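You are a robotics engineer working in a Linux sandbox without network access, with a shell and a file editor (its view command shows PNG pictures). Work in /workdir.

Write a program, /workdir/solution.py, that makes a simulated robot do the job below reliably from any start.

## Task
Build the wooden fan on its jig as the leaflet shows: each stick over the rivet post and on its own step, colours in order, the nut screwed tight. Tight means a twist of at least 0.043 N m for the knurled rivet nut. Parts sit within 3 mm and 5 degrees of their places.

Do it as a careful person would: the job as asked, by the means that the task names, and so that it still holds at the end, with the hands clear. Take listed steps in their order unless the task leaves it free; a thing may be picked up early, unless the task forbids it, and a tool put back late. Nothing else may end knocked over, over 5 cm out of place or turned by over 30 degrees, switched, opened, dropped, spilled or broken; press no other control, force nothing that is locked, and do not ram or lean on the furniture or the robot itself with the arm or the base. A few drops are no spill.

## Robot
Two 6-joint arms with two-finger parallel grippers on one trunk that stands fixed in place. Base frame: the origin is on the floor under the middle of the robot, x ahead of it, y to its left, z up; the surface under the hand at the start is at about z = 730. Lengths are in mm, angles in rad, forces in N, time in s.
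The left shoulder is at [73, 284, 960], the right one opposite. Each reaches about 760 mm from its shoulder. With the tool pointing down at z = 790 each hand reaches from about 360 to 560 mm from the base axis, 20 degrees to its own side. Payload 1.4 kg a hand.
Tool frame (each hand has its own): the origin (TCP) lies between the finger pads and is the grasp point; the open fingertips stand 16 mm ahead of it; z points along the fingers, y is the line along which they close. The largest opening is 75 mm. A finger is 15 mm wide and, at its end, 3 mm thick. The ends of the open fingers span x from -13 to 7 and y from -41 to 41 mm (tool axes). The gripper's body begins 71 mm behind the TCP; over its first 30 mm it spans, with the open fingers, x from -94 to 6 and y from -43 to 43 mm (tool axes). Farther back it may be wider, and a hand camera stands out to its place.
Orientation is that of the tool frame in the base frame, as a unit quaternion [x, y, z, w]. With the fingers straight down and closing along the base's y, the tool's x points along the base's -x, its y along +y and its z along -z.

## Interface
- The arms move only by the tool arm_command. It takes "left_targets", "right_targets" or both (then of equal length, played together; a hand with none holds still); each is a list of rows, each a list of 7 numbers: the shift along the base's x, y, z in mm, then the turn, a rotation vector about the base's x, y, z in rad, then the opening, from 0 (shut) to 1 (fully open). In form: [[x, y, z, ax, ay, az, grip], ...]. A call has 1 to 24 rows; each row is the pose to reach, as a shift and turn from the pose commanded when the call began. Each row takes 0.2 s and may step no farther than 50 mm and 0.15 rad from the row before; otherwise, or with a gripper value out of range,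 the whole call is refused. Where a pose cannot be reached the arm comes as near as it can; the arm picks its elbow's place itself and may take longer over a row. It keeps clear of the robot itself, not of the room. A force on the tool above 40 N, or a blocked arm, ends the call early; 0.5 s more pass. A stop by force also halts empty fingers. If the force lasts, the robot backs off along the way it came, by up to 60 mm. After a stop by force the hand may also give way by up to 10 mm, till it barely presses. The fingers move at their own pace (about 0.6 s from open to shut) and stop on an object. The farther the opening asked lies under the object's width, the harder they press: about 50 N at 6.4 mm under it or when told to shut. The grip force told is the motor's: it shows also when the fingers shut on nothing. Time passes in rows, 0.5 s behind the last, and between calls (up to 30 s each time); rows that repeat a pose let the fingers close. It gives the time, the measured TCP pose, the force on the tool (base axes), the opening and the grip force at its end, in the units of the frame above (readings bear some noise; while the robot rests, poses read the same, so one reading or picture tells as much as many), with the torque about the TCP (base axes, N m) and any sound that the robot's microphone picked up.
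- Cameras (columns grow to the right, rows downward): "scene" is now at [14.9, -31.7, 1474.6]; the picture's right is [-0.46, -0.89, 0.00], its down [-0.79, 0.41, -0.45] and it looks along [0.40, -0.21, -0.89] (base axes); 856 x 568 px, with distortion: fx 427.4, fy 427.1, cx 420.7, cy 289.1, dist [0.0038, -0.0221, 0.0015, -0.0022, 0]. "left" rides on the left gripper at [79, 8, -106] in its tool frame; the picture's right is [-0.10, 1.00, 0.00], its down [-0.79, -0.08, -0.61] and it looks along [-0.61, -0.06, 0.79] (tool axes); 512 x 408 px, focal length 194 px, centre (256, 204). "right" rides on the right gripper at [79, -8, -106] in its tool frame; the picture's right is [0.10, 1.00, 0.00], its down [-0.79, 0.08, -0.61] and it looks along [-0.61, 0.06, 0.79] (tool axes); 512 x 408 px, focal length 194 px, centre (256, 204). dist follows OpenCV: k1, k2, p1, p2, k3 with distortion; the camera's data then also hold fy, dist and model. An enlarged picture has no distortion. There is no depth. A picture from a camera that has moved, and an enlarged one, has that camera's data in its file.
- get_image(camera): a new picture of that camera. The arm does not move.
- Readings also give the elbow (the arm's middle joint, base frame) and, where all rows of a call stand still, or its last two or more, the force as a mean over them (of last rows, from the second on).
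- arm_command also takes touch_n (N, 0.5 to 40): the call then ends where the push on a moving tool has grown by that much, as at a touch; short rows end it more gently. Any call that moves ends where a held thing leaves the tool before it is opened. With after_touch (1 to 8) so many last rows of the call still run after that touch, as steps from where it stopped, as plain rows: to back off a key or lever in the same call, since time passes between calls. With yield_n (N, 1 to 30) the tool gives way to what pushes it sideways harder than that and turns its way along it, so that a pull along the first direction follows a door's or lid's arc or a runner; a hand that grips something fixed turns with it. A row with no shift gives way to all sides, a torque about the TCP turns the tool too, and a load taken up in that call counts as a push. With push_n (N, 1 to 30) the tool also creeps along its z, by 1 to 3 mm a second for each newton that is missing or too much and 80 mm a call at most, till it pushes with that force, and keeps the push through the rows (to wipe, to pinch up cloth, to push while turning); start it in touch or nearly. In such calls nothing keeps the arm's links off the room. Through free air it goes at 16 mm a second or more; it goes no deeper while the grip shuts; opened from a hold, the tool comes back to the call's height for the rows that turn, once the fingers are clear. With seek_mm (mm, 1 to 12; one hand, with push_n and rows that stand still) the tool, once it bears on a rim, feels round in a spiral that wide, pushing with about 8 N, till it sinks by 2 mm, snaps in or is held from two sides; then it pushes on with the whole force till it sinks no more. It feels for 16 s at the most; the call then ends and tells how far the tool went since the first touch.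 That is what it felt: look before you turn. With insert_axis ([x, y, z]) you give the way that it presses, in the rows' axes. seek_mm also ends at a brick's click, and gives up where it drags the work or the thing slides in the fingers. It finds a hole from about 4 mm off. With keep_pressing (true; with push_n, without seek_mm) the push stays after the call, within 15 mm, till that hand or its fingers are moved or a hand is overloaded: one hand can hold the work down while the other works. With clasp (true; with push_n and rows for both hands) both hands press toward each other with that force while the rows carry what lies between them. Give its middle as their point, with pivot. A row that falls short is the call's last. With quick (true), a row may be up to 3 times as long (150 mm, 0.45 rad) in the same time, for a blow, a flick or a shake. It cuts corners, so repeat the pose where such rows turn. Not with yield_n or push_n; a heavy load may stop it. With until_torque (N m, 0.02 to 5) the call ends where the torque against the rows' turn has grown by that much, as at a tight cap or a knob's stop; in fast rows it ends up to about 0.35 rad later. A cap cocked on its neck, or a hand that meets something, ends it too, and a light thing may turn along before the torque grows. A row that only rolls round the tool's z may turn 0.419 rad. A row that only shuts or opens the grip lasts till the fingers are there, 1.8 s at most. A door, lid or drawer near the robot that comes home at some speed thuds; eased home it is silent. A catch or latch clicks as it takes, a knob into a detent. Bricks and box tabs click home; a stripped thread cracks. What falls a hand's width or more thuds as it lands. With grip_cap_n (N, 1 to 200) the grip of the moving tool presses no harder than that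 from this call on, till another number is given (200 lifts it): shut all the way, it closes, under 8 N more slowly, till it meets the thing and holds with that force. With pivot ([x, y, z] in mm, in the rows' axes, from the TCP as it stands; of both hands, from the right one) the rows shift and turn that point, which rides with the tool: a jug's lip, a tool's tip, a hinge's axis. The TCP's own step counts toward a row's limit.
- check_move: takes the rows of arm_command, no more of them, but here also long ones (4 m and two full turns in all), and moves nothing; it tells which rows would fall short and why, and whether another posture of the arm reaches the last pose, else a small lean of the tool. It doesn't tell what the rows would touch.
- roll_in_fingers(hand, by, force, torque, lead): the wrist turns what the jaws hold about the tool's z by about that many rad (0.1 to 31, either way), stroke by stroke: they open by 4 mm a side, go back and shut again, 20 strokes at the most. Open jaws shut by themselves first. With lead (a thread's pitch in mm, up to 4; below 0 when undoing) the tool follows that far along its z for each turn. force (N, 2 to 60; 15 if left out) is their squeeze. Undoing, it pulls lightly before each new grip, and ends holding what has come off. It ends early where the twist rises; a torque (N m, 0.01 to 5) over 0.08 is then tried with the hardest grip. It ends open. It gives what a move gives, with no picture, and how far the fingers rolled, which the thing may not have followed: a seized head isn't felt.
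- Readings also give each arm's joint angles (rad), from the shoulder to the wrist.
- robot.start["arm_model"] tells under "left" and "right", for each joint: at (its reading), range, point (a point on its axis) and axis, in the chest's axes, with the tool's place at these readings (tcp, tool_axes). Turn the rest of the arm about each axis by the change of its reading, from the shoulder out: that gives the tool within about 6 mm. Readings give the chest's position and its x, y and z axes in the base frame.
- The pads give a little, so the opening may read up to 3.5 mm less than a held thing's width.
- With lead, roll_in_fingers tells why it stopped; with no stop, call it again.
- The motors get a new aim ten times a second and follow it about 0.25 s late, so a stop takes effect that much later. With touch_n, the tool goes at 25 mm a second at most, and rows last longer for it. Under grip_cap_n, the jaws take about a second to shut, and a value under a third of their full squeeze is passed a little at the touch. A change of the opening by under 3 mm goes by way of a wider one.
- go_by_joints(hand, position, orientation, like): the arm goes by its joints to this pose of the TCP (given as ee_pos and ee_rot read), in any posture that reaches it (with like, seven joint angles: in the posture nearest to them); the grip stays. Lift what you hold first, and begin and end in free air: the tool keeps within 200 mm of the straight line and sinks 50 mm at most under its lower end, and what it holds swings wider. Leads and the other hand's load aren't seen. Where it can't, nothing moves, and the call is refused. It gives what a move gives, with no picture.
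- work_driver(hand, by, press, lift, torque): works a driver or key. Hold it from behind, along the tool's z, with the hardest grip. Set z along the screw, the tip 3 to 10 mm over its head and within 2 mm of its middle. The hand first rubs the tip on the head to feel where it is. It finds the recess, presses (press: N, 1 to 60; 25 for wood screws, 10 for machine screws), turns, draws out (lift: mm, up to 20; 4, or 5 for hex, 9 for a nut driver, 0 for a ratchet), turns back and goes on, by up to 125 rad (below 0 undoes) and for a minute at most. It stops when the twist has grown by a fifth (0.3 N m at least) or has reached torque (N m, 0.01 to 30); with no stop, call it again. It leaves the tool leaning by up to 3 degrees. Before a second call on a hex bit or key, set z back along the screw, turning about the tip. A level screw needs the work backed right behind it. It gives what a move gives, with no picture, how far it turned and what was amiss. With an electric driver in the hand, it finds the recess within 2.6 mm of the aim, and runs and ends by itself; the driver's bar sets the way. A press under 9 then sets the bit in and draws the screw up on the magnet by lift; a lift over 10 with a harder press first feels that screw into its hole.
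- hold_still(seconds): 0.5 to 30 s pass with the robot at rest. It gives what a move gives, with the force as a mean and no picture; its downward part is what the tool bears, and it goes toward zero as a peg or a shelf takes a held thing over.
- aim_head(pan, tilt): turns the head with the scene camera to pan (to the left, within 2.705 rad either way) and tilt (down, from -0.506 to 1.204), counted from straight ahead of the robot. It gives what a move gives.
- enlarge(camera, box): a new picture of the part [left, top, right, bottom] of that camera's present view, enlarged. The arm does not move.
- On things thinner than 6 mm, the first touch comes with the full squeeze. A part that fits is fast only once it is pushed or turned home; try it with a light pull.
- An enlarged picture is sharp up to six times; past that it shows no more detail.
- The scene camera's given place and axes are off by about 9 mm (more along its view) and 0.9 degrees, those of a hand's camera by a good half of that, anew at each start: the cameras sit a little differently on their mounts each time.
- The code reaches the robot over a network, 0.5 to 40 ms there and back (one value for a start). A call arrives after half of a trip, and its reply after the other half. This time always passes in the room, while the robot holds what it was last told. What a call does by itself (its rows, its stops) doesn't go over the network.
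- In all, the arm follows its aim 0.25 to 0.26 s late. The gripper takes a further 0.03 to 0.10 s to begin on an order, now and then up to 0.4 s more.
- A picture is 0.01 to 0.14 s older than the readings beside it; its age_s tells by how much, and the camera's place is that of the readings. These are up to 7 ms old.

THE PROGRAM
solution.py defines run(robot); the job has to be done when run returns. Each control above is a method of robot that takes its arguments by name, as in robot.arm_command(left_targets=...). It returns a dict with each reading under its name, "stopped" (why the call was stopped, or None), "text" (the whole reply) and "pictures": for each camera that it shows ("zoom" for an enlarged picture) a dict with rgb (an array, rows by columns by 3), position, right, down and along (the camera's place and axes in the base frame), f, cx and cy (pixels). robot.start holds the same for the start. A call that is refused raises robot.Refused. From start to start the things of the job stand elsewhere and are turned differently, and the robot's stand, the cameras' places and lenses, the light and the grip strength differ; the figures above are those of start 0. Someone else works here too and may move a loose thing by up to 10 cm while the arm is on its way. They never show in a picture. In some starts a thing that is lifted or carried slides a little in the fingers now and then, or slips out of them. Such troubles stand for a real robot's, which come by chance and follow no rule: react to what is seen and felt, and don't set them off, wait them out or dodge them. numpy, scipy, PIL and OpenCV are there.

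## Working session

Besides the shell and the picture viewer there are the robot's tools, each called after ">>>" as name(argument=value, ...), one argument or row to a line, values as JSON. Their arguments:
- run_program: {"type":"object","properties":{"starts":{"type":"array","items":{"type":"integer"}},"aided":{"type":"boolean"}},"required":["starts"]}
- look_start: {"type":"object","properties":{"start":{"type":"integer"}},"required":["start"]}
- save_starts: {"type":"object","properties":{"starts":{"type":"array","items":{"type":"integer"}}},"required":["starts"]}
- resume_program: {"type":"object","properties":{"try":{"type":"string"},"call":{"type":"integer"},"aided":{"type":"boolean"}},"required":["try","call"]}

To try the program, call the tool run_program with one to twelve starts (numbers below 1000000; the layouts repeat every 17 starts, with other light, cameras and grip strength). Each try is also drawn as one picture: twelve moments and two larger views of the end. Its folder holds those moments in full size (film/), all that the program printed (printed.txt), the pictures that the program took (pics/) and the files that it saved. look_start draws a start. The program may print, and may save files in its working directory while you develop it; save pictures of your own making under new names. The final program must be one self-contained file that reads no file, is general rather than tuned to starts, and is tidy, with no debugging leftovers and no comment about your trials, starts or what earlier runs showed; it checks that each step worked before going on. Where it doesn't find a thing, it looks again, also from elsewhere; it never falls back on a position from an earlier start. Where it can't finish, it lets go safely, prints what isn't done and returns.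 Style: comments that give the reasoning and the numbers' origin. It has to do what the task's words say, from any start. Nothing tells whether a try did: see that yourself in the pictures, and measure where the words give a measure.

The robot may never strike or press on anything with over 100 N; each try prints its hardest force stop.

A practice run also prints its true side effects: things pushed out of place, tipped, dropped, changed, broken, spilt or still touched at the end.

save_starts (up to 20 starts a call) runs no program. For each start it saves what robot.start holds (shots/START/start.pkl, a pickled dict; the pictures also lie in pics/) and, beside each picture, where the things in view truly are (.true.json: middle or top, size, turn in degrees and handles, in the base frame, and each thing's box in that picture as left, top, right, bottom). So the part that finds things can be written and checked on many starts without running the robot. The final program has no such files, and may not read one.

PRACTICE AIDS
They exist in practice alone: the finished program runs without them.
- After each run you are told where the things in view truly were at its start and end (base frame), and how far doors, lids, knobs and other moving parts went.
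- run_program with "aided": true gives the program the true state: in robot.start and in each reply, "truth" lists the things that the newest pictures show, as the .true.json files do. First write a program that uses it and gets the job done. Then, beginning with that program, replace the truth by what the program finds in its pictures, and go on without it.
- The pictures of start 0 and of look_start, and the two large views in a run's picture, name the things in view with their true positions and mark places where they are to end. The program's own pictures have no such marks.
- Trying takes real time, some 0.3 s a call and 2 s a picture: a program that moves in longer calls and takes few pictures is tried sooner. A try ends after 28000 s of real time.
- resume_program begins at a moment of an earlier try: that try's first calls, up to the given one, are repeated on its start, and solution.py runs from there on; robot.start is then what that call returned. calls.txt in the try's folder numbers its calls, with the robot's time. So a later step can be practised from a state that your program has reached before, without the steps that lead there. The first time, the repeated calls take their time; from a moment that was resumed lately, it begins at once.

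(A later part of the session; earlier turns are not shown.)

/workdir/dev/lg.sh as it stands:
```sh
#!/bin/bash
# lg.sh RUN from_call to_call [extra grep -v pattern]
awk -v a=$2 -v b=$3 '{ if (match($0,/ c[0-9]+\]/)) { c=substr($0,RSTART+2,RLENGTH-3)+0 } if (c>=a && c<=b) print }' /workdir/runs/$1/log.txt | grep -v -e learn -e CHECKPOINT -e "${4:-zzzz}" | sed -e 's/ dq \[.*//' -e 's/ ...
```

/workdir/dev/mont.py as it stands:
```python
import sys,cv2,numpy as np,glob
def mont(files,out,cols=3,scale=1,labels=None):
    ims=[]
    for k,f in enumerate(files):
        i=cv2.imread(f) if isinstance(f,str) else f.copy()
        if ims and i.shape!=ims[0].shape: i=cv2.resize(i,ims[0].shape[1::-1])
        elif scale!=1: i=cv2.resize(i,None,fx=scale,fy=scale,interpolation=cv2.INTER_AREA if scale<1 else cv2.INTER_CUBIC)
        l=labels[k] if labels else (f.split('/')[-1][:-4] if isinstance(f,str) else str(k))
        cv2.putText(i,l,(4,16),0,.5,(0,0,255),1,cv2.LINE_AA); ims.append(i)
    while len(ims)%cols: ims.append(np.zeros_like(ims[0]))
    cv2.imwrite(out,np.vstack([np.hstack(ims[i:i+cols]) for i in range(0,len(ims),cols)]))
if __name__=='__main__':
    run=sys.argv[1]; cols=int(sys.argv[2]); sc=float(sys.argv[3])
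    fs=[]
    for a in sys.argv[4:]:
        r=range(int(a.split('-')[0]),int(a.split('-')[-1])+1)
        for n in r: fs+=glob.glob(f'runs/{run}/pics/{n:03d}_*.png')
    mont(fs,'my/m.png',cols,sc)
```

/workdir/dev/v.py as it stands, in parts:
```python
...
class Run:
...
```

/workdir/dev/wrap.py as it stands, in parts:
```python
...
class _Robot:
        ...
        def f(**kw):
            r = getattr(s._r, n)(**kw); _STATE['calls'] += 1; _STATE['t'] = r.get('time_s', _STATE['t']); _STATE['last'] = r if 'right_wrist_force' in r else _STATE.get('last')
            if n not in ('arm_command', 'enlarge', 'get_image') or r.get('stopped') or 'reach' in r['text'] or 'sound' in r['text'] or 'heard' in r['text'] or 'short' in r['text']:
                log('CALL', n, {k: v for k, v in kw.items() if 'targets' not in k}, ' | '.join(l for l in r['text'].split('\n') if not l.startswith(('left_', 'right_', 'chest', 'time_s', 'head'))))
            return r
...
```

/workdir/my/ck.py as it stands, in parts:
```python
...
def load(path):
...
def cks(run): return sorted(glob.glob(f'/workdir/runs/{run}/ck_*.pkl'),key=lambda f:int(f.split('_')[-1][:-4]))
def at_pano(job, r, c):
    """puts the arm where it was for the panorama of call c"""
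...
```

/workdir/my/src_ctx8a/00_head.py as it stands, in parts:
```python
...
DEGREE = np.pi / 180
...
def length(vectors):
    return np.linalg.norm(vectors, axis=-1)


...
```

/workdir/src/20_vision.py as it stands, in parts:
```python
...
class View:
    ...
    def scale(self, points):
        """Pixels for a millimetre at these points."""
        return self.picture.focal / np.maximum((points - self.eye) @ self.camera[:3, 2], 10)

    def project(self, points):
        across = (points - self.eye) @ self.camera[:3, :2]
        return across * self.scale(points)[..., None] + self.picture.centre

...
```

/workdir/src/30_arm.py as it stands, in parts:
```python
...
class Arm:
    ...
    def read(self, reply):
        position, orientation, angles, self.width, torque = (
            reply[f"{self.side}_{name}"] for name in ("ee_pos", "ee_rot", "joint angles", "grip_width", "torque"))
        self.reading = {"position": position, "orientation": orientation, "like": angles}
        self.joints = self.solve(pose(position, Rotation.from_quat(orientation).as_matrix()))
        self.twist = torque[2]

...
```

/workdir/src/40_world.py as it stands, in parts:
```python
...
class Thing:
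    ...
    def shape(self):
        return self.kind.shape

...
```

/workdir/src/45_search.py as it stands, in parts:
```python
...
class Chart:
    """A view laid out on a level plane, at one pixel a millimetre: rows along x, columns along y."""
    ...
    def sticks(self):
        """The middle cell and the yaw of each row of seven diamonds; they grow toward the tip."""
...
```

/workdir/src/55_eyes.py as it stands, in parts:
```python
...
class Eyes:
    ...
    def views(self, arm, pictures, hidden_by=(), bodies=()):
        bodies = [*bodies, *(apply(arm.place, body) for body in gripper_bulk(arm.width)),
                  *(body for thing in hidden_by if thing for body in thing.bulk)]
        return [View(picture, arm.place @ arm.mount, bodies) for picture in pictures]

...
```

View /workdir/runs/034_start173/film.png

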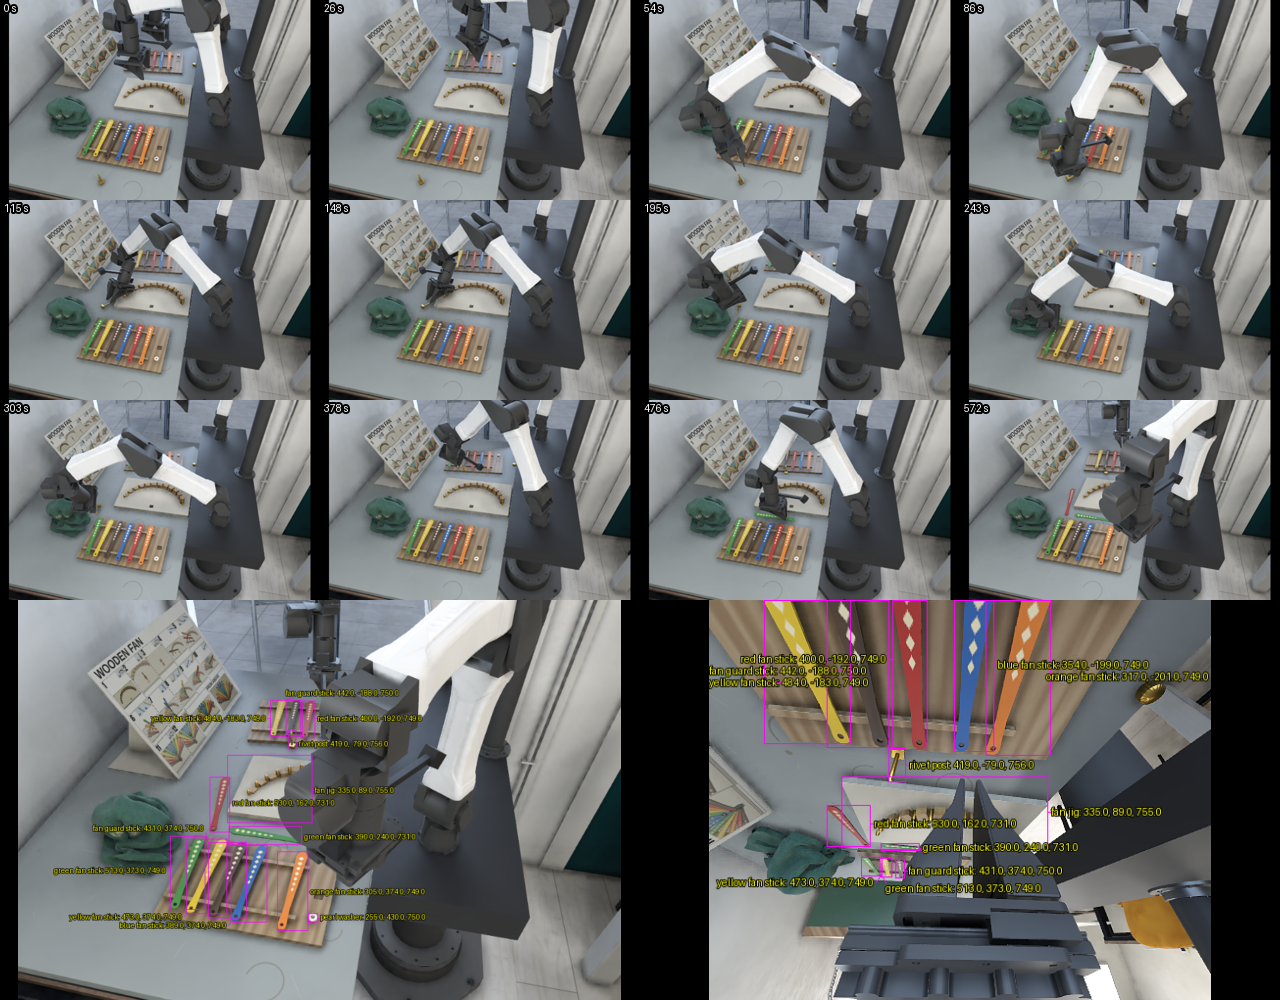

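```bash
cd /workdir; for p in "172 orange" "177 green" "181 green" "186 red"; do set -- $p; echo "== $1"; awk "/TEST $2/,/RESULT/" runs/034_start$1/log.txt | grep -E "DROP|truth|SEARCHED|TROUBLE|PLAN" | cut -c1-230 | sed -n '1,14p' | sed -e "s/('washer'[^)]*)//g; s/('nut[^)]*)//; s/('post[^)]*)//"; done
```

```text
== 172
[ 285.3 c245] PLAN 15 17.3 orange [ 385.78 -237.51  752.05] right [ 0. -8.  0.] [ 0.   0.  11.9] 44 True
[ 299.4 c252] TROUBLE the orange is not where it was
[ 307.2 c257]   truth [('orange fa', [394.0, -319.0, 749.0], -82.0, 0), ('orange fa', [405.0, 274.0, 749.0], -90.0, 0)]
[ 307.2 c269] SEARCHED right [ 378.28 -318.58  930.31] missing [] [, , , ('blue*', [404, -244, 750], -77), , ('
[ 307.2 c269] PLAN 15 16.4 orange [ 386.2  -237.4   750.49] right [ 0. -8.  0.] [ 0.   0.  11.9] 44 True
[ 327.1 c277]   truth [('orange fa', [394.0, -319.0, 749.0], -82.0, 0), ('orange fa', [405.0, 274.0, 749.0], -90.0, 0)]
[ 327.1 c289] SEARCHED right [ 378.11 -317.3   930.52] missing [] [, , , ('blue*', [405, -244, 750], -77), , ('
[ 327.1 c289] PLAN 15 16.4 orange [ 386.86 -237.34  749.58] right [ 0. -8.  0.] [ 0.   0.  11.9] 44 True
[ 347.3 c298] FORCED DROP at [467.08 -49.45 842.32]
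[ 347.3 c298] TROUBLE dev drop
[ 354.3 c304]   truth [('orange fa', [505.0, -67.0, 758.0], -3.0, 10), ('orange fa', [405.0, 274.0, 749.0], -90.0, 0)]
[ 354.3 c316] SEARCHED right [384.75 -22.6  915.34] missing ['orange'] [, , , ('blue*', [404, -244, 751], -77), ('nut', [368, 125, 743], -2
[ 359.0 c318]   truth [('orange fa', [505.0, -67.0, 758.0], -3.0, 10), ('orange fa', [405.0, 274.0, 749.0], -90.0, 0)]
[ 359.0 c330] SEARCHED right [ 397.19 -209.57  933.74] missing ['orange'] [, , , ('blue*', [405, -244, 750], -77), ('nut', [368, 125, 743],
== 177
[ 366.0 c291] PLAN 15 13.7 green [ 614.5  -297.68  750.05] right [ 9.98 -7.98 -0.7 ] [ 0.   0.  16.3] 19 True
[ 395.5 c305] FORCED DROP at [525.75 -98.49 821.9 ]
[ 395.5 c305] TROUBLE dev drop
[ 402.9 c311]   truth [('green fan', [584.0, -139.0, 753.0], -16.0, 15), ('green fan', [617.0, 273.0, 749.0], -92.0, 0)]
[ 402.9 c323] SEARCHED right [379.71 -14.91 918.01] missing ['green'] [, , , , ('orange*', [430, 356, 751]
[ 407.9 c325]   truth [('green fan', [584.0, -139.0, 753.0], -16.0, 15), ('green fan', [617.0, 273.0, 749.0], -92.0, 0)]
[ 407.9 c337] SEARCHED right [ 402.09 -211.47  935.3 ] missing ['green'] [, , , , ('orange*', [430, 356, 7
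[ 412.1 c339]   truth [('green fan', [584.0, -139.0, 753.0], -16.0, 15), ('green fan', [617.0, 273.0, 749.0], -92.0, 0)]
[ 412.1 c351] SEARCHED right [ 313.94 -129.46  974.02] missing ['green'] [, , , , ('orange*', [430, 355, 7
[ 417.0 c353]   truth [('green fan', [584.0, -139.0, 753.0], -16.0, 15), ('green fan', [617.0, 273.0, 749.0], -92.0, 0)]
[ 417.0 c365] SEARCHED right [ 299.94 -104.54  895.02] missing ['green'] [, , , , ('orange*', [430, 355, 7
[ 422.5 c367]   truth [('green fan', [584.0, -139.0, 753.0], -16.0, 15), ('green fan', [617.0, 273.0, 749.0], -92.0, 0)]
[ 422.5 c379] SEARCHED right [ 300.92 -208.94  901.94] missing ['green'] [, , , , ('orange*', [430, 355, 7
[ 426.4 c381]   truth [('green fan', [584.0, -139.0, 753.0], -16.0, 15), ('green fan', [617.0, 273.0, 749.0], -92.0, 0)]
== 181
[ 204.4 c238] PLAN 16 15.0 green [ 494.99 -480.78  750.43] right [5. 0. 0.] [ 0.   0.  22.9] -19 True
[ 229.8 c250] FORCED DROP at [ 321.   -234.03  831.04]
[ 229.8 c250] TROUBLE dev drop
[ 236.2 c256]   truth [('green fan', [416.0, -284.0, 758.0], -47.0, 19), ('green fan', [515.0, 74.0, 749.0], -90.0, 0)]
[ 236.2 c268] SEARCHED right [ 303.4  -209.55  900.56] missing ['green'] [, , , ]
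[ 240.6 c270]   truth [('green fan', [416.0, -284.0, 758.0], -47.0, 19), ('green fan', [515.0, 74.0, 749.0], -90.0, 0)]
[ 240.6 c282] SEARCHED right [ 327.2  -299.56  975.26] missing ['green'] [, , , ]
[ 246.3 c284]   truth [('green fan', [416.0, -284.0, 758.0], -47.0, 19), ('green fan', [515.0, 74.0, 749.0], -90.0, 0)]
[ 246.3 c296] SEARCHED right [ 272.57 -279.92  956.17] missing ['green'] [, , , ]
[ 251.3 c298]   truth [('green fan', [416.0, -284.0, 758.0], -47.0, 19), ('green fan', [515.0, 74.0, 749.0], -90.0, 0)]
[ 251.3 c310] SEARCHED right [ 393.86 -211.92  925.58] missing ['green'] [, , , ]
[ 255.5 c312]   truth [('green fan', [416.0, -284.0, 758.0], -47.0, 19), ('green fan', [515.0, 74.0, 749.0], -90.0, 0)]
[ 255.5 c324] SEARCHED right [ 313.01 -129.55  975.44] missing ['green'] [, , , ]
[ 260.4 c326]   truth [('green fan', [416.0, -284.0, 758.0], -47.0, 19), ('green fan', [515.0, 74.0, 749.0], -90.0, 0)]
== 186
[ 103.0 c133] PLAN 16 6.8 red [ 428.69 -295.    750.13] right [0. 0. 0.] [ 0.   0.  29.5] -56 True
[ 125.6 c146] FORCED DROP at [ 391.56 -172.71  829.57]
[ 125.6 c146] TROUBLE dev drop
[ 133.0 c152]   truth [('red fan s', [397.0, 224.0, 749.0], -90.0, 0), ('red fan s', [429.0, -264.0, 764.0], -67.0, 16)]
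[ 133.0 c164] SEARCHED right [ 389.18 -205.12  929.09] missing ['red'] [, , , ('orange*', [290, -304, 743], -78), ('guard*', [474, -294, 750
[ 137.1 c166]   truth [('red fan s', [397.0, 224.0, 749.0], -90.0, 0), ('red fan s', [429.0, -264.0, 764.0], -67.0, 16)]
[ 137.1 c178] SEARCHED right [ 305.92 -134.21  976.12] missing [] [, , , ('orange*', [289, -304, 743], -78), ('guard*', [472, -295, 750], -8
[ 137.1 c178] PLAN 16 16.3 red [373.42 300.93 751.76] left [  0. -16.   0.] [ 0.   0.  29.5] -56 True
[ 149.9 c181] TROUBLE the red is not where it was
[ 158.7 c186]   truth [('red fan s', [397.0, 224.0, 749.0], -90.0, 0), ('red fan s', [429.0, -264.0, 764.0], -67.0, 16)]
[ 158.7 c198] SEARCHED left [378.89 298.09 928.9 ] missing ['red'] [, , , ('orange*', [288, -303, 743], -78), ('guard*', [472, -294, 750], -
[ 163.6 c200]   truth [('red fan s', [397.0, 224.0, 749.0], -90.0, 0), ('red fan s', [429.0, -264.0, 764.0], -67.0, 16)]
[ 163.6 c212] SEARCHED left [329.52 302.6  979.29] missing ['red'] [, , , ('orange*', [288, -303, 743], -78), ('guard*', [472, -294, 750], -
[ 167.6 c214]   truth [('red fan s', [397.0, 224.0, 749.0], -90.0, 0), ('red fan s', [429.0, -264.0, 764.0], -67.0, 16)]
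```

```bash
cd /workdir; cat > my/s14.py <<'E'
exec(open('/workdir/my/ck.py').read()); import time
CASES=[('172',(505,-67,758),(316,330,344,358)),('177',(584,-139,753),(323,337,351,365)),('181',(416,-284,758),(268,282,296,310)),('186',(429,-264,764),(164,178,226,240))]
def before(run,c): return [f for f in cks(run) if int(f.split('_')[-1][:-4])<c-13][-1]
if __name__=='__main__':
  ims=[];labs=[]
  for st,p,cs in CASES:
    run='034_start'+st; r=Run(run)
    for c in cs:
        job=load(before(run,c)); arm,pic=at_pano(job,r,c); v=job.views(arm,[pic])[0]; ch=Chart(v)
        rows=[((ch.corner[:2]+cell).round().tolist(),round(yaw/DEGREE)) for cell,yaw in ch.sticks() if length(ch.corner[:2]+cell-p[:2])<70]
        print(st,c,rows)
        u=v.project(np.array(p,float)).astype(int); im=np.clip(pic.rgb[:,:,::-1],0,255).astype(np.uint8); h=int(110*v.scale(np.array(p,float))); im=cv2.copyMakeBorder(im,900,900,900,900,0); u=np.clip(u+900,h,np.array(im.shape[1::-1])-h)
        ims.append(cv2.resize(im[u[1]-int(.8*h):u[1]+int(.8*h),u[0]-h:u[0]+h],(512,408),interpolation=cv2.INTER_AREA)); labs.append(f'{st} {c}')
  mont(ims,'/workdir/my/m.png',4,0.7,labs)
E
python3 my/s14.py
```

```text
172 316 []
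172 330 []
172 344 []
172 358 []
177 323 []
177 337 []
177 351 []
177 365 []
181 268 []
181 282 [([442.0, -309.0], -57)]
181 296 []
181 310 []
186 164 [([452.0, -304.0], -73)]
186 178 [([454.0, -298.0], -75)]
186 226 []
186 240 []
```

View /workdir/my/m.png

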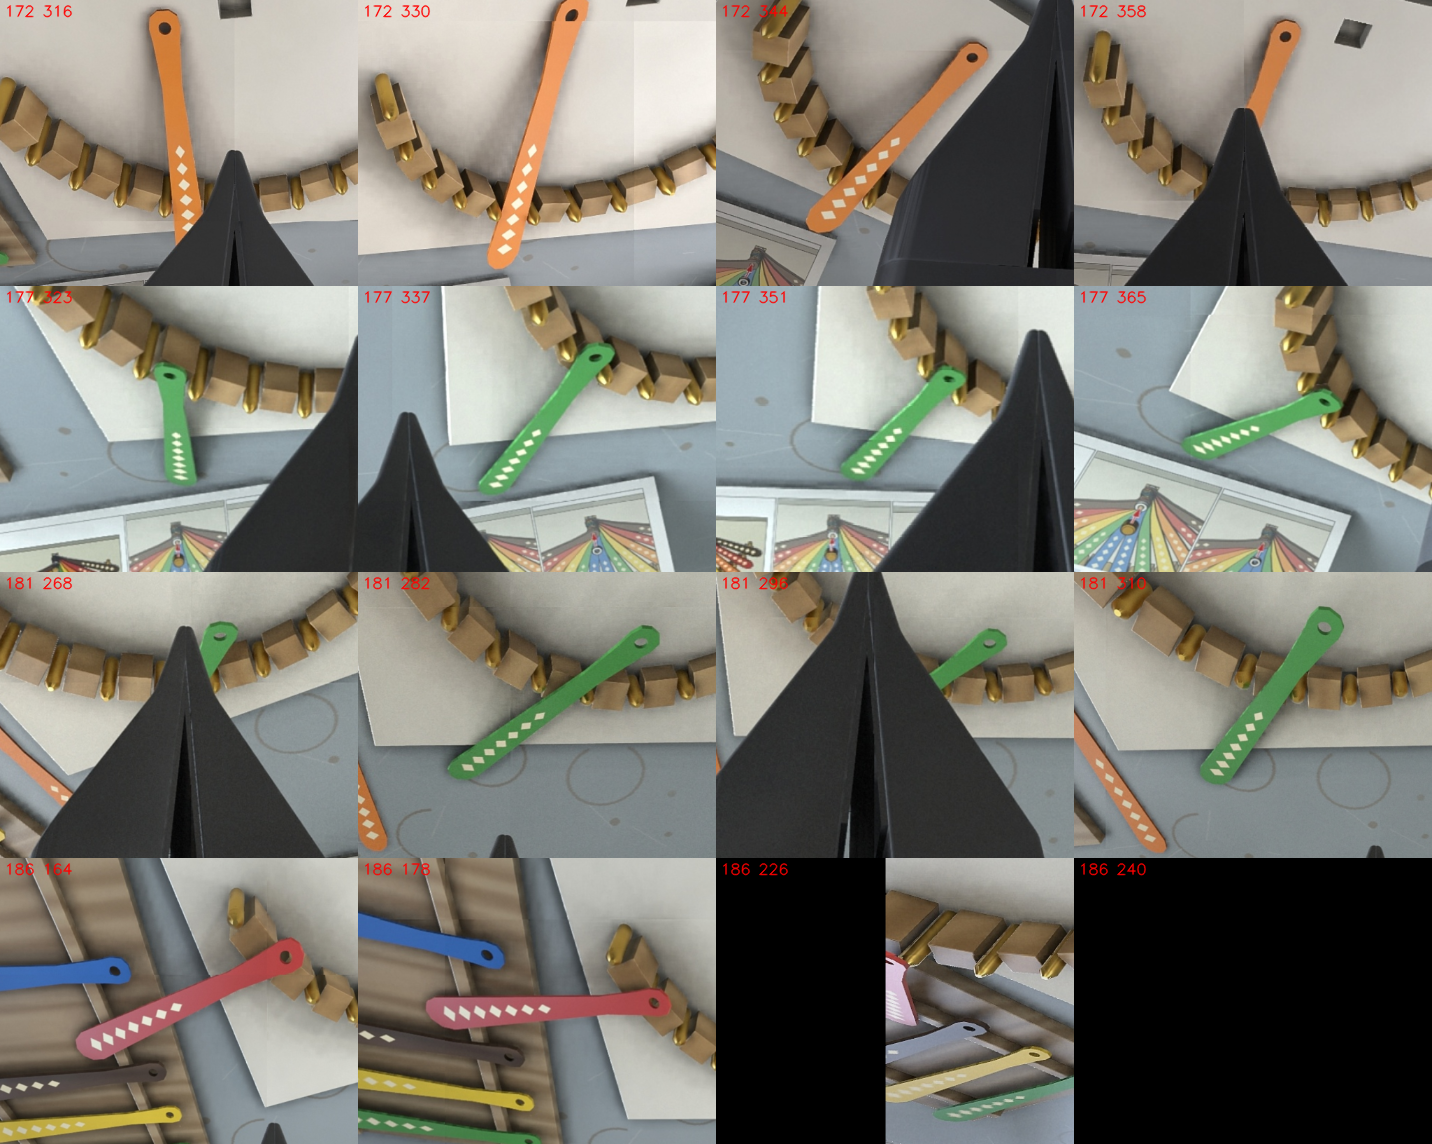

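```bash
cd /workdir; f() { echo "== $1"; awk "/TEST $2/,/RESULT/" runs/034_start$1/log.txt | grep -E "$3" | cut -c1-${5:-200} | sed -n "$4"; }; f 171 washer "DROP|truth|TROUBLE|PLAN|fit.*WASHER|settle|fingers" '1,40p' 150;  f 170 red "DROP|TROUBLE|PLAN|CALL|settle" '1,16p' 330
```

```text
== 171
[ 309.4 c271] PLAN 16 1.6 washer [258.02 280.31 747.91] left [  0.   0. -60.] [0.  0.  3.8] 75 True
[ 318.4 c274]   fit271 WASHER q=0.98 n=96 r=19 [-4.22 -1.77  2.67 -0.54  0.05 -0.56] 0.05s
[ 321.8 c275]   settle miss(read) [-1.48 -0.25 -1.17  0.22  0.15 -0.08] dq [-5.28  4.65  3.39 -4.57  2.98  3.86] [  4.15  20.85   9.07 -10.67  11.26  
[ 321.8 c276]   fit272 WASHER q=1.00 n=96 r=7 [-1.6   2.05  1.2  -0.38  0.03 -0.38] 0.03s
[ 325.4 c277]   settle miss(read) [-1.38  0.79 -1.67  0.15  0.44  0.21] dq [ 1.93 10.13 -0.69 -1.29  0.61  1.57] [ 5.25 19.92  8.39 -9.71 10.64  9.16]
[ 325.4 c278]   fit273 WASHER q=0.97 n=96 r=5 [ 0.3  -0.23  0.2  -0.41 -0.02 -0.29] 0.03s
[ 328.9 c279]   settle miss(read) [-0.79  0.52 -0.77  0.07  0.34 -0.07] dq [ 1.36  5.65 -1.39  1.78 -0.18 -2.7 ] [ 4.93 18.19  8.51 -9.49 10.53  8.89]
[ 328.9 c280]   fit274 WASHER q=0.97 n=96 r=5 [ 0.08 -0.11 -0.17 -0.25 -0.02 -0.11] 0.03s
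[ 330.1 c281]   fingers 0 -> 15.2 56.5
[ 335.7 c284] FORCED DROP at [341.23  61.57 837.29]
[ 335.7 c284] TROUBLE dev drop
[ 336.8 c285]   fingers 0 -> 0.0 42.1
[ 337.9 c286]   fingers 8.0 -> 8.2 0.1
[ 342.9 c290]   truth [('pearl was', [335.0, 117.0, 732.0], 0.0, 180), ('pearl was', [255.0, -416.0, 750.0], -99.0, 0)]
[ 342.9 c302]   fit293 WASHER q=0.59 n=96 r=14 [  6.08 -21.63 -12.34   0.02  -0.02  16.07] 0.03s
[ 342.9 c302]   fit294 WASHER q=0.60 n=96 r=14 [ -7.98 -14.97 -13.21   0.    -0.01  17.92] 0.03s
[ 342.9 c302]   fit295 WASHER q=0.18 n=96 r=14 [-4.22 -9.31  2.85 -0.01 -0.01  0.35] 0.03s
[ 342.9 c302]   fit296 WASHER q=0.46 n=96 r=14 [  1.02 -11.58   8.53  -0.    -0.02   1.95] 0.03s
[ 342.9 c302]   fit297 WASHER q=0.77 n=96 r=14 [  0.33  10.79 -12.52   0.01  -0.03  -2.15] 0.03s
[ 342.9 c302]   fit298 WASHER q=0.58 n=96 r=14 [-13.     3.75  -5.33  -0.01  -0.02   5.96] 0.03s
[ 342.9 c302]   fit299 WASHER q=0.31 n=96 r=14 [ 3.76  4.31  3.13  0.    0.   13.48] 0.03s
[ 342.9 c302]   fit300 WASHER q=0.64 n=96 r=14 [ 9.18  6.46 -0.69  0.06  0.03  2.98] 0.03s
[ 342.9 c302]   fit301 WASHER q=0.46 n=96 r=14 [  6.44  -3.63  -0.22  -0.     0.04 -19.99] 0.03s
[ 342.9 c302]   fit302 WASHER q=0.62 n=96 r=14 [-19.38 -12.49  23.82   0.01  -0.    -4.82] 0.03s
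[ 348.5 c304]   truth [('pearl was', [335.0, 117.0, 732.0], 0.0, 180), ('pearl was', [255.0, -416.0, 750.0], -99.0, 0)]
[ 348.5 c316]   fit315 WASHER q=0.53 n=96 r=14 [-4.11 -0.19 -7.88 -0.04  0.03 -5.51] 0.03s
[ 348.5 c316]   fit316 WASHER q=0.80 n=64 r=14 [-4.07 14.78 13.46  0.02  0.   -1.38] 0.03s
[ 348.5 c316]   fit317 WASHER q=0.45 n=96 r=14 [  0.67  -6.     3.12  -0.03   0.04 -18.43] 0.03s
[ 348.5 c316]   fit318 WASHER q=0.50 n=96 r=14 [-14.07  10.53  -1.9    0.02  -0.02  -2.67] 0.03s
[ 348.5 c316]   fit319 WASHER q=0.50 n=96 r=14 [-8.41  1.95  0.21  0.05  0.04  7.28] 0.03s
[ 348.5 c316]   fit320 WASHER q=0.23 n=96 r=14 [ 4.43  4.2  -0.41 -0.01  0.01 -1.12] 0.03s
[ 348.5 c316]   fit321 WASHER q=0.33 n=96 r=14 [-11.02  28.66  17.13  -0.07  -0.03 -12.21] 0.03s
[ 348.5 c316]   fit322 WASHER q=0.25 n=96 r=14 [ 2.19 -2.12 -3.23  0.01  0.04 -3.93] 0.03s
[ 348.5 c316]   fit323 WASHER q=0.43 n=96 r=14 [ 10.28  11.07 -11.    -0.06   0.01  11.57] 0.03s
[ 348.5 c316]   fit324 WASHER q=0.65 n=96 r=14 [-3.23 12.27 -3.15  0.02  0.01 -2.11] 0.03s
[ 348.5 c316]   fit325 WASHER q=0.34 n=96 r=14 [  8.13  -9.47 -14.36  -0.01   0.05  -4.65] 0.03s
[ 348.5 c316]   fit326 WASHER q=0.45 n=96 r=14 [ -3.41  21.67 -10.74  -0.09   0.04  21.25] 0.03s
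[ 348.5 c316]   fit327 WASHER q=0.42 n=96 r=14 [-2.63  9.35 -5.75 -0.02 -0.02 -1.51] 0.03s
[ 348.5 c316]   fit328 WASHER q=0.51 n=96 r=14 [ 0.65 13.08 -0.47 -0.   -0.01  8.28] 0.03s
[ 348.5 c316]   fit329 WASHER q=0.42 n=96 r=14 [ 1.22  8.59 -1.62  0.01  0.02 -3.22] 0.03s
== 170
[  98.8 c125] PLAN 16 8.9 red [337.96 155.23 750.54] left [-9.98  7.98 -0.7 ] [0.  0.  9.7] 56 True
[ 113.8 c129]   settle miss(read) [-0.74  2.34 -0.42  0.36  0.3   0.14] dq [ 3.07  2.    1.23  4.6   2.   -0.12] [ 5.  22.  10.  -9.5 11.   9. ]
[ 117.3 c131]   settle miss(read) [ 0.62 -0.16 -0.11 -0.02 -0.08 -0.07] dq [ 0.19  0.84 -1.55 -0.68  0.81 -1.3 ] [  3.98  21.34   9.59 -11.03  10.33   9.04]
[ 126.1 c136] FORCED DROP at [ 342.19 -129.9   840.79]
[ 126.1 c136] TROUBLE dev drop
[ 130.1 c140] CALL go_by_joints {'hand': 'left', 'position': [353.2, -107.8, 840.4], 'orientation': [-0.281, 0.96, -0.003, -0.007], 'like': [0.855, 1.093, 0.0, 0.723, 1.326, 1.555, 1.424]} 
[ 153.3 c197] PLAN 16 15.9 red [ 291.54 -110.61  742.32] right [  0. -16.   0.] [0.  0.  9.7] 56 True
[ 162.8 c200]   settle miss(read) [-0.66  0.73  0.66 -0.15  0.13  0.19] dq [ 3.28 -0.12 -4.24  7.69 -0.42  0.14] [ 3.88 16.24  8.22 -7.81  8.92  8.54]
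[ 178.3 c209]   settle miss(read) [-0.08  0.2   0.66 -0.1  -0.07 -0.02] dq [ 1.15 -2.51  1.97 -0.81 -1.91 -1.47] [ 4.99 21.98 10.   -9.51 10.99  9.  ]
```

```bash
cd /workdir; f() { echo "== $1"; awk "/TEST $2/,/RESULT/" runs/034_start$1/log.txt | grep -E "$3" | cut -c1-${5:-200} | sed -n "$4"; }; f 171 washer "SEARCHED|TROUBLE|PLAN" '3,40p' 230 | sed -e "s/('[a-z]*\*[^)]*)//g; s/('nut[^)]*)//; s/('post[^)]*)//";  f 170 blue "DROP|TROUBLE|PLAN|CALL arm|settle|put_aside|RECOV|lay_down|arrive" '1,18p' 400; f 170 guard "DROP|TROUBLE|PLAN|CALL arm|put_aside|RECOV|lay_down|arrive" '1,14p' 400
```

```text
== 171
[ 342.9 c302] SEARCHED left [297.86  98.59 899.83] missing ['washer'] [, ('washer', [257, -416, 751], -3), , , ('guard*', [439, 306, 750], -
[ 348.5 c316] SEARCHED left [376.98  22.62 917.67] missing ['washer'] [, ('washer', [257, -416, 751], -3), , , ('guard*', [438, 306, 751], -
[ 353.9 c330] SEARCHED left [311.53 126.72 977.62] missing [] [, ('washer', [257, -416, 751], -3), , , , ('y
[ 353.9 c330] PLAN 16 37.0 washer [337.33 117.73 733.82] left [-18.82 -18.82 -88.56] [0.  0.  3.8] 45 True
[ 362.5 c332] TROUBLE the washer is not where it was
[ 370.2 c349] SEARCHED left [305.69 134.03 975.54] missing ['washer'] [, ('washer', [257, -416, 751], -3), , , ('red*', [530, -257, 733], 91
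[ 375.6 c363] SEARCHED left [301.17 101.96 893.97] missing ['washer'] [, ('washer', [257, -416, 751], -3), , , ('red*', [530, -257, 733], 91
[ 382.0 c377] SEARCHED left [300.35 208.73 900.47] missing ['washer'] [, ('washer', [257, -416, 751], -3), , , ('red*', [530, -257, 733], 91
[ 386.3 c391] SEARCHED left [249.95  60.4  937.63] missing ['washer'] [, ('washer', [257, -416, 751], -3), , , ('red*', [530, -257, 733], 91
[ 393.4 c405] SEARCHED left [396.21 205.83 931.78] missing ['washer'] [, ('washer', [258, -416, 751], -3), , , ('red*', [528, -253, 736], 91
[ 398.8 c419] SEARCHED left [377.68  20.75 917.53] missing ['washer'] [, ('washer', [258, -416, 751], -3), , , ('orange*', [307, 306, 750], 
[ 404.7 c433] SEARCHED left [277.56 278.49 962.84] missing ['washer'] [, ('washer', [257, -416, 751], -3), , , ('orange*', [307, 306, 750], 
[ 410.1 c447] SEARCHED left [324.36 297.3  977.11] missing ['washer'] [, ('washer', [258, -416, 751], -3), , , ('orange*', [307, 306, 750], 
[ 415.1 c461] SEARCHED left [378.25 298.28 926.66] missing ['washer'] [, ('washer', [257, -415, 751], -3), , , ('orange*', [307, 306, 750], 
[ 419.7 c475] SEARCHED left [272.61 302.91 960.91] missing ['washer'] [, ('washer', [258, -416, 751], -3), , , ('orange*', [306, 306, 750], 
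[ 428.6 c490] SEARCHED right [373.58 -20.53 914.86] missing [] [, ('washer', [258, -416, 751], -3), , , , (
== 170
[ 183.2 c212] PLAN 16 29.4 blue [381.71 156.16 750.3 ] right [ 37.17   7.64 174.89] [ 264.37 -229.65  732.2 ] -90 False
[ 194.0 c216]   settle miss(read) [-0.78 -1.33 -3.16 -0.05  0.22  0.04] dq [-1.25  1.46 10.1  -7.94  2.79  1.44] [ 6.03 26.95 10.9  -8.7  11.24  7.61]
[ 197.8 c218]   settle miss(read) [ 1.49 -0.08  1.39  0.06 -0.03 -0.11] dq [-2.39  0.5  -6.61  5.01  0.35  0.41] [ 5.08 23.8   9.9  -9.14 11.4   8.87]
[ 201.6 c220]   settle miss(read) [ 0.18 -0.69 -0.47 -0.04  0.23  0.15] dq [-2.06  3.21 -4.56  5.82  3.85  4.12] [  5.6   23.69  11.33 -10.22  11.32   8.79]
[ 203.9 c223] lay_down right 
[ 212.3 c225]   settle miss(read) [-0.61 -0.59 -0.34 -0.1   0.1   0.06] dq [-1.26  1.32  0.66  0.81 -1.82  2.32] [ 3.1  14.23  8.42 -8.16  8.93  8.84]
[ 217.1 c228] PLAN 16 1.6 blue [ 264.37 -229.65  732.2 ] right [0. 0. 0.] [ 0.   0.  20.7] -6 True
[ 220.6 c229] CALL arm_command {} right hand out of reach, approached as far as the arm can: row 15 (row 15: the arm would meet the robot's body; short by 1.0 mm and 0.07 rad) | right joints allow a turn about the tool's z of: [0.0, -1.92]
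[ 220.6 c229] TROUBLE the right arm fell short: out of reach
[ 222.6 c231] CALL arm_command {} right hand out of reach, approached as far as the arm can: row 2 (row 2: the arm would meet the robot's body; short by 8.0 mm and 0.0 rad) | right joints allow a turn about the tool's z of: [0.0, -1.92]
[ 222.6 c231] TROUBLE the right arm fell short: out of reach
[ 225.2 c234] PLAN 16 6.0 blue [ 264.37 -229.65  732.2 ] right [0. 8. 0.] [ 0.   0.  20.7] -6 True
[ 226.2 c235] CALL arm_command {} right hand out of reach, approached as far as the arm can: row 2 (row 2: the arm would meet the robot's body; short by 3.0 mm and 0.105 rad) | right joints allow a turn about the tool's z of: [0.0, -1.92]
[ 226.2 c235] TROUBLE the right arm fell short: out of reach
[ 228.5 c238] PLAN 16 10.9 blue [ 264.37 -229.65  732.2 ] right [0. 8. 0.] [ 0.   0.  20.7] -6 True
[ 230.5 c239] CALL arm_command {} right hand out of reach, approached as far as the arm can: row 2 (row 2: the arm would meet the robot's body; short by 2.0 mm and 0.105 rad) | right joints allow a turn about the tool's z of: [0.0, -1.92]
[ 230.5 c239] TROUBLE the right arm fell short: out of reach
[ 233.1 c242] PLAN 16 13.9 blue [ 264.37 -229.65  732.2 ] right [  0. -16.   0.] [ 0.   0.  20.7] -6 True
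== 170
[ 421.1 c368] PLAN 16 119.4 guard [425.03 155.48 751.7 ] right [ -36.86   15.17 -173.4 ] [ 207.4  -447.54  733.6 ] 70 False
[ 450.2 c383] lay_down right 
[ 471.5 c390] PLAN 16 48.2 guard [ 207.4  -447.54  733.6 ] right [9.98 7.98 0.7 ] [0.  0.  7.5] 69 True
[ 474.6 c391] CALL arm_command {} right joints allow a turn about the tool's z of: [0.349, -2.793] | stops so far: 1 | stopped in row 9 (right hand): the arm was blocked (arm near the robot's body); the commanded pose is now the measured one
[ 474.6 c391] TROUBLE the right arm fell short: stopped in row 9 (right hand): the arm was blocked (arm near the robot's body); the commanded pose is now the measured one
[ 476.8 c393] PLAN 16 52.9 guard [ 207.4  -447.54  733.6 ] right [9.98 7.98 0.7 ] [0.  0.  7.5] 69 True
[ 478.9 c394] CALL arm_command {} right hand out of reach, approached as far as the arm can: row 1 (row 1: the arm would meet the robot's body; short by 5.0 mm and 0.017 rad) | right joints allow a turn about the tool's z of: [1.047, -3.316] | stops so far: 1
[ 478.9 c394] TROUBLE the right arm fell short: out of reach
[ 480.8 c396] PLAN 16 57.5 guard [ 207.4  -447.54  733.6 ] right [9.98 7.98 0.7 ] [0.  0.  7.5] 69 True
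[ 482.6 c397] CALL arm_command {} right hand out of reach, approached as far as the arm can: row 2 (row 2: the arm would meet the robot's body; short by 4.0 mm and 0.105 rad) | right joints allow a turn about the tool's z of: [1.047, -3.316] | stops so far: 1
[ 482.6 c397] TROUBLE the right arm fell short: out of reach
[ 484.4 c399] PLAN 16 62.2 guard [ 207.4  -447.54  733.6 ] right [9.98 7.98 0.7 ] [0.  0.  7.5] 69 True
[ 486.3 c400] CALL arm_command {} right hand out of reach, approached as far as the arm can: row 2 (row 2: the arm would meet the robot's body; short by 3.0 mm and 0.105 rad) | right joints allow a turn about the tool's z of: [1.047, -3.316] | stops so far: 1
[ 486.3 c400] TROUBLE the right arm fell short: out of reach
```

```bash
cd /workdir; cat > my/crop.py <<'E'
"""crop.py RUN x,y,z half calls... : crops of panoramas round a point"""
exec(open('/workdir/my/ck.py').read())
def before(run,c): return [f for f in cks(run) if int(f.split('_')[-1][:-4])<c-13][-1]
def crop(run,p,half,c):
    r=Run(run); job=load(before(run,c)); arm,pic=at_pano(job,r,c); v=job.views(arm,[pic])[0]; p=np.array(p,float)
    u=v.project(p).astype(int); im=np.clip(pic.rgb[:,:,::-1],0,255).astype(np.uint8); h=int(half*v.scale(p)); im=cv2.copyMakeBorder(im,900,900,900,900,0); u=np.clip(u+900,h,np.array(im.shape[1::-1])-h)
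    return cv2.resize(im[u[1]-int(.8*h):u[1]+int(.8*h),u[0]-h:u[0]+h],(512,408),interpolation=cv2.INTER_AREA)
if __name__=='__main__':
    ims=[];labs=[]
    for spec in sys.argv[1:]:
        run,p,half,cs=spec.split(':')
        for c in map(int,cs.split(',')): ims.append(crop(run,list(map(float,p.split(','))),float(half),c)); labs.append(f'{run[-3:]} {c}')
    mont(ims,'/workdir/my/m.png',4,0.6,labs)
E
for s in 179 182; do grep -E "SEARCHED" runs/034_start$s/log.txt | cut -c1-60 | sed -n '5,12p'; done; grep -E "truth" runs/034_start182/log.txt | head -2;  grep -E "truth" runs/034_start179/log.txt | head -1; grep -E "TROUBLE|PLAN" runs/034_start182/log.txt | head;  dev/lg.sh 034_start171 331 332
```

```text
[  54.3 c92] SEARCHED left [399.42 212.39 929.86] missing ['
[  63.9 c106] SEARCHED left [380.69 297.81 931.88] missing [
[  71.3 c120] SEARCHED left [302.14 213.62 899.59] missing [
[  75.8 c134] SEARCHED left [326.28 297.45 974.55] missing [
[  82.3 c148] SEARCHED left [307.88 130.59 970.07] missing [
[  91.8 c162] SEARCHED left [300.63 103.29 898.12] missing [
[ 100.3 c176] SEARCHED left [379.26  19.99 915.79] missing [
[ 110.4 c190] SEARCHED left [271.39 279.56 961.84] missing [
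[  35.9 c79] SEARCHED right [ 272.37 -281.14  955.69] missin
[  40.3 c93] SEARCHED right [251.72 -60.69 934.3 ] missing [
[  48.6 c108] SEARCHED left [274.45 281.55 956.91] missing [
[  53.3 c122] SEARCHED left [242.19  61.13 937.23] missing [
[  59.9 c137] SEARCHED right [ 264.48 -418.58  959.44] missi
[  64.3 c151] SEARCHED right [ 394.12 -210.83  924.04] missi
[  97.4 c182] SEARCHED left [377.53  21.34 918.53] missing [
[ 105.5 c196] SEARCHED left [302.02 100.65 899.11] missing [
[   9.1 c8]   truth []
[  15.1 c22]   truth []
[   9.1 c8]   truth []
[  64.3 c151] PLAN 16 4.2 post [245.94 199.1  731.85] left [  2.09   7.82 -29.95] [-0. -0. -8.] 90 True
[  89.9 c164] TROUBLE dev drop
[c332] fit370 WASHER q=0.56 n=96 r=19 [-1.89 -5.84 -5.21 -0.19 0.26 0.46]
[c332] fit371 WASHER q=0.60 n=96 r=19 [ -2.12 -10.29 -9.27 -0.32 -0.13 -2.12]
[c332] fit372 WASHER q=0.59 n=96 r=19 [-1.84 -7.11 -6.27 0.21 0.88 -2.2 ]
[c332] fit373 WASHER q=0.60 n=96 r=19 [-1.84 -7.07 -6.23 0.16 0.87 -2.06]
[c332] fit374 WASHER q=0.58 n=96 r=19 [-1.86 -7.2 -6.36 0.13 0.78 -1.94]
[c332] TROUBLE the washer is not where it was
[c332] withdraw
```

```bash
cd /workdir; python3 my/crop.py 034_start171:335,117,733:45:302,316,330,349 034_start179:507,248,746:60:92,106,120,134 034_start182:402,33,747:60:182,196,210,224; cp my/m.png my/m1.png; python3 dev/v.py 034_start171 3 0.8 c332 f371; cp my/m.png my/m2.png; python3 -c "
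import cv2,numpy as np
a,b=cv2.imread('my/m1.png'),cv2.imread('my/m2.png'); w=max(a.shape[1],b.shape[1]); p=lambda x: np.pad(x,((0,0),(0,w-x.shape[1]),(0,0))); cv2.imwrite('my/m.png',np.vstack([p(a),p(b)]))"
```

```text
(no output)
```

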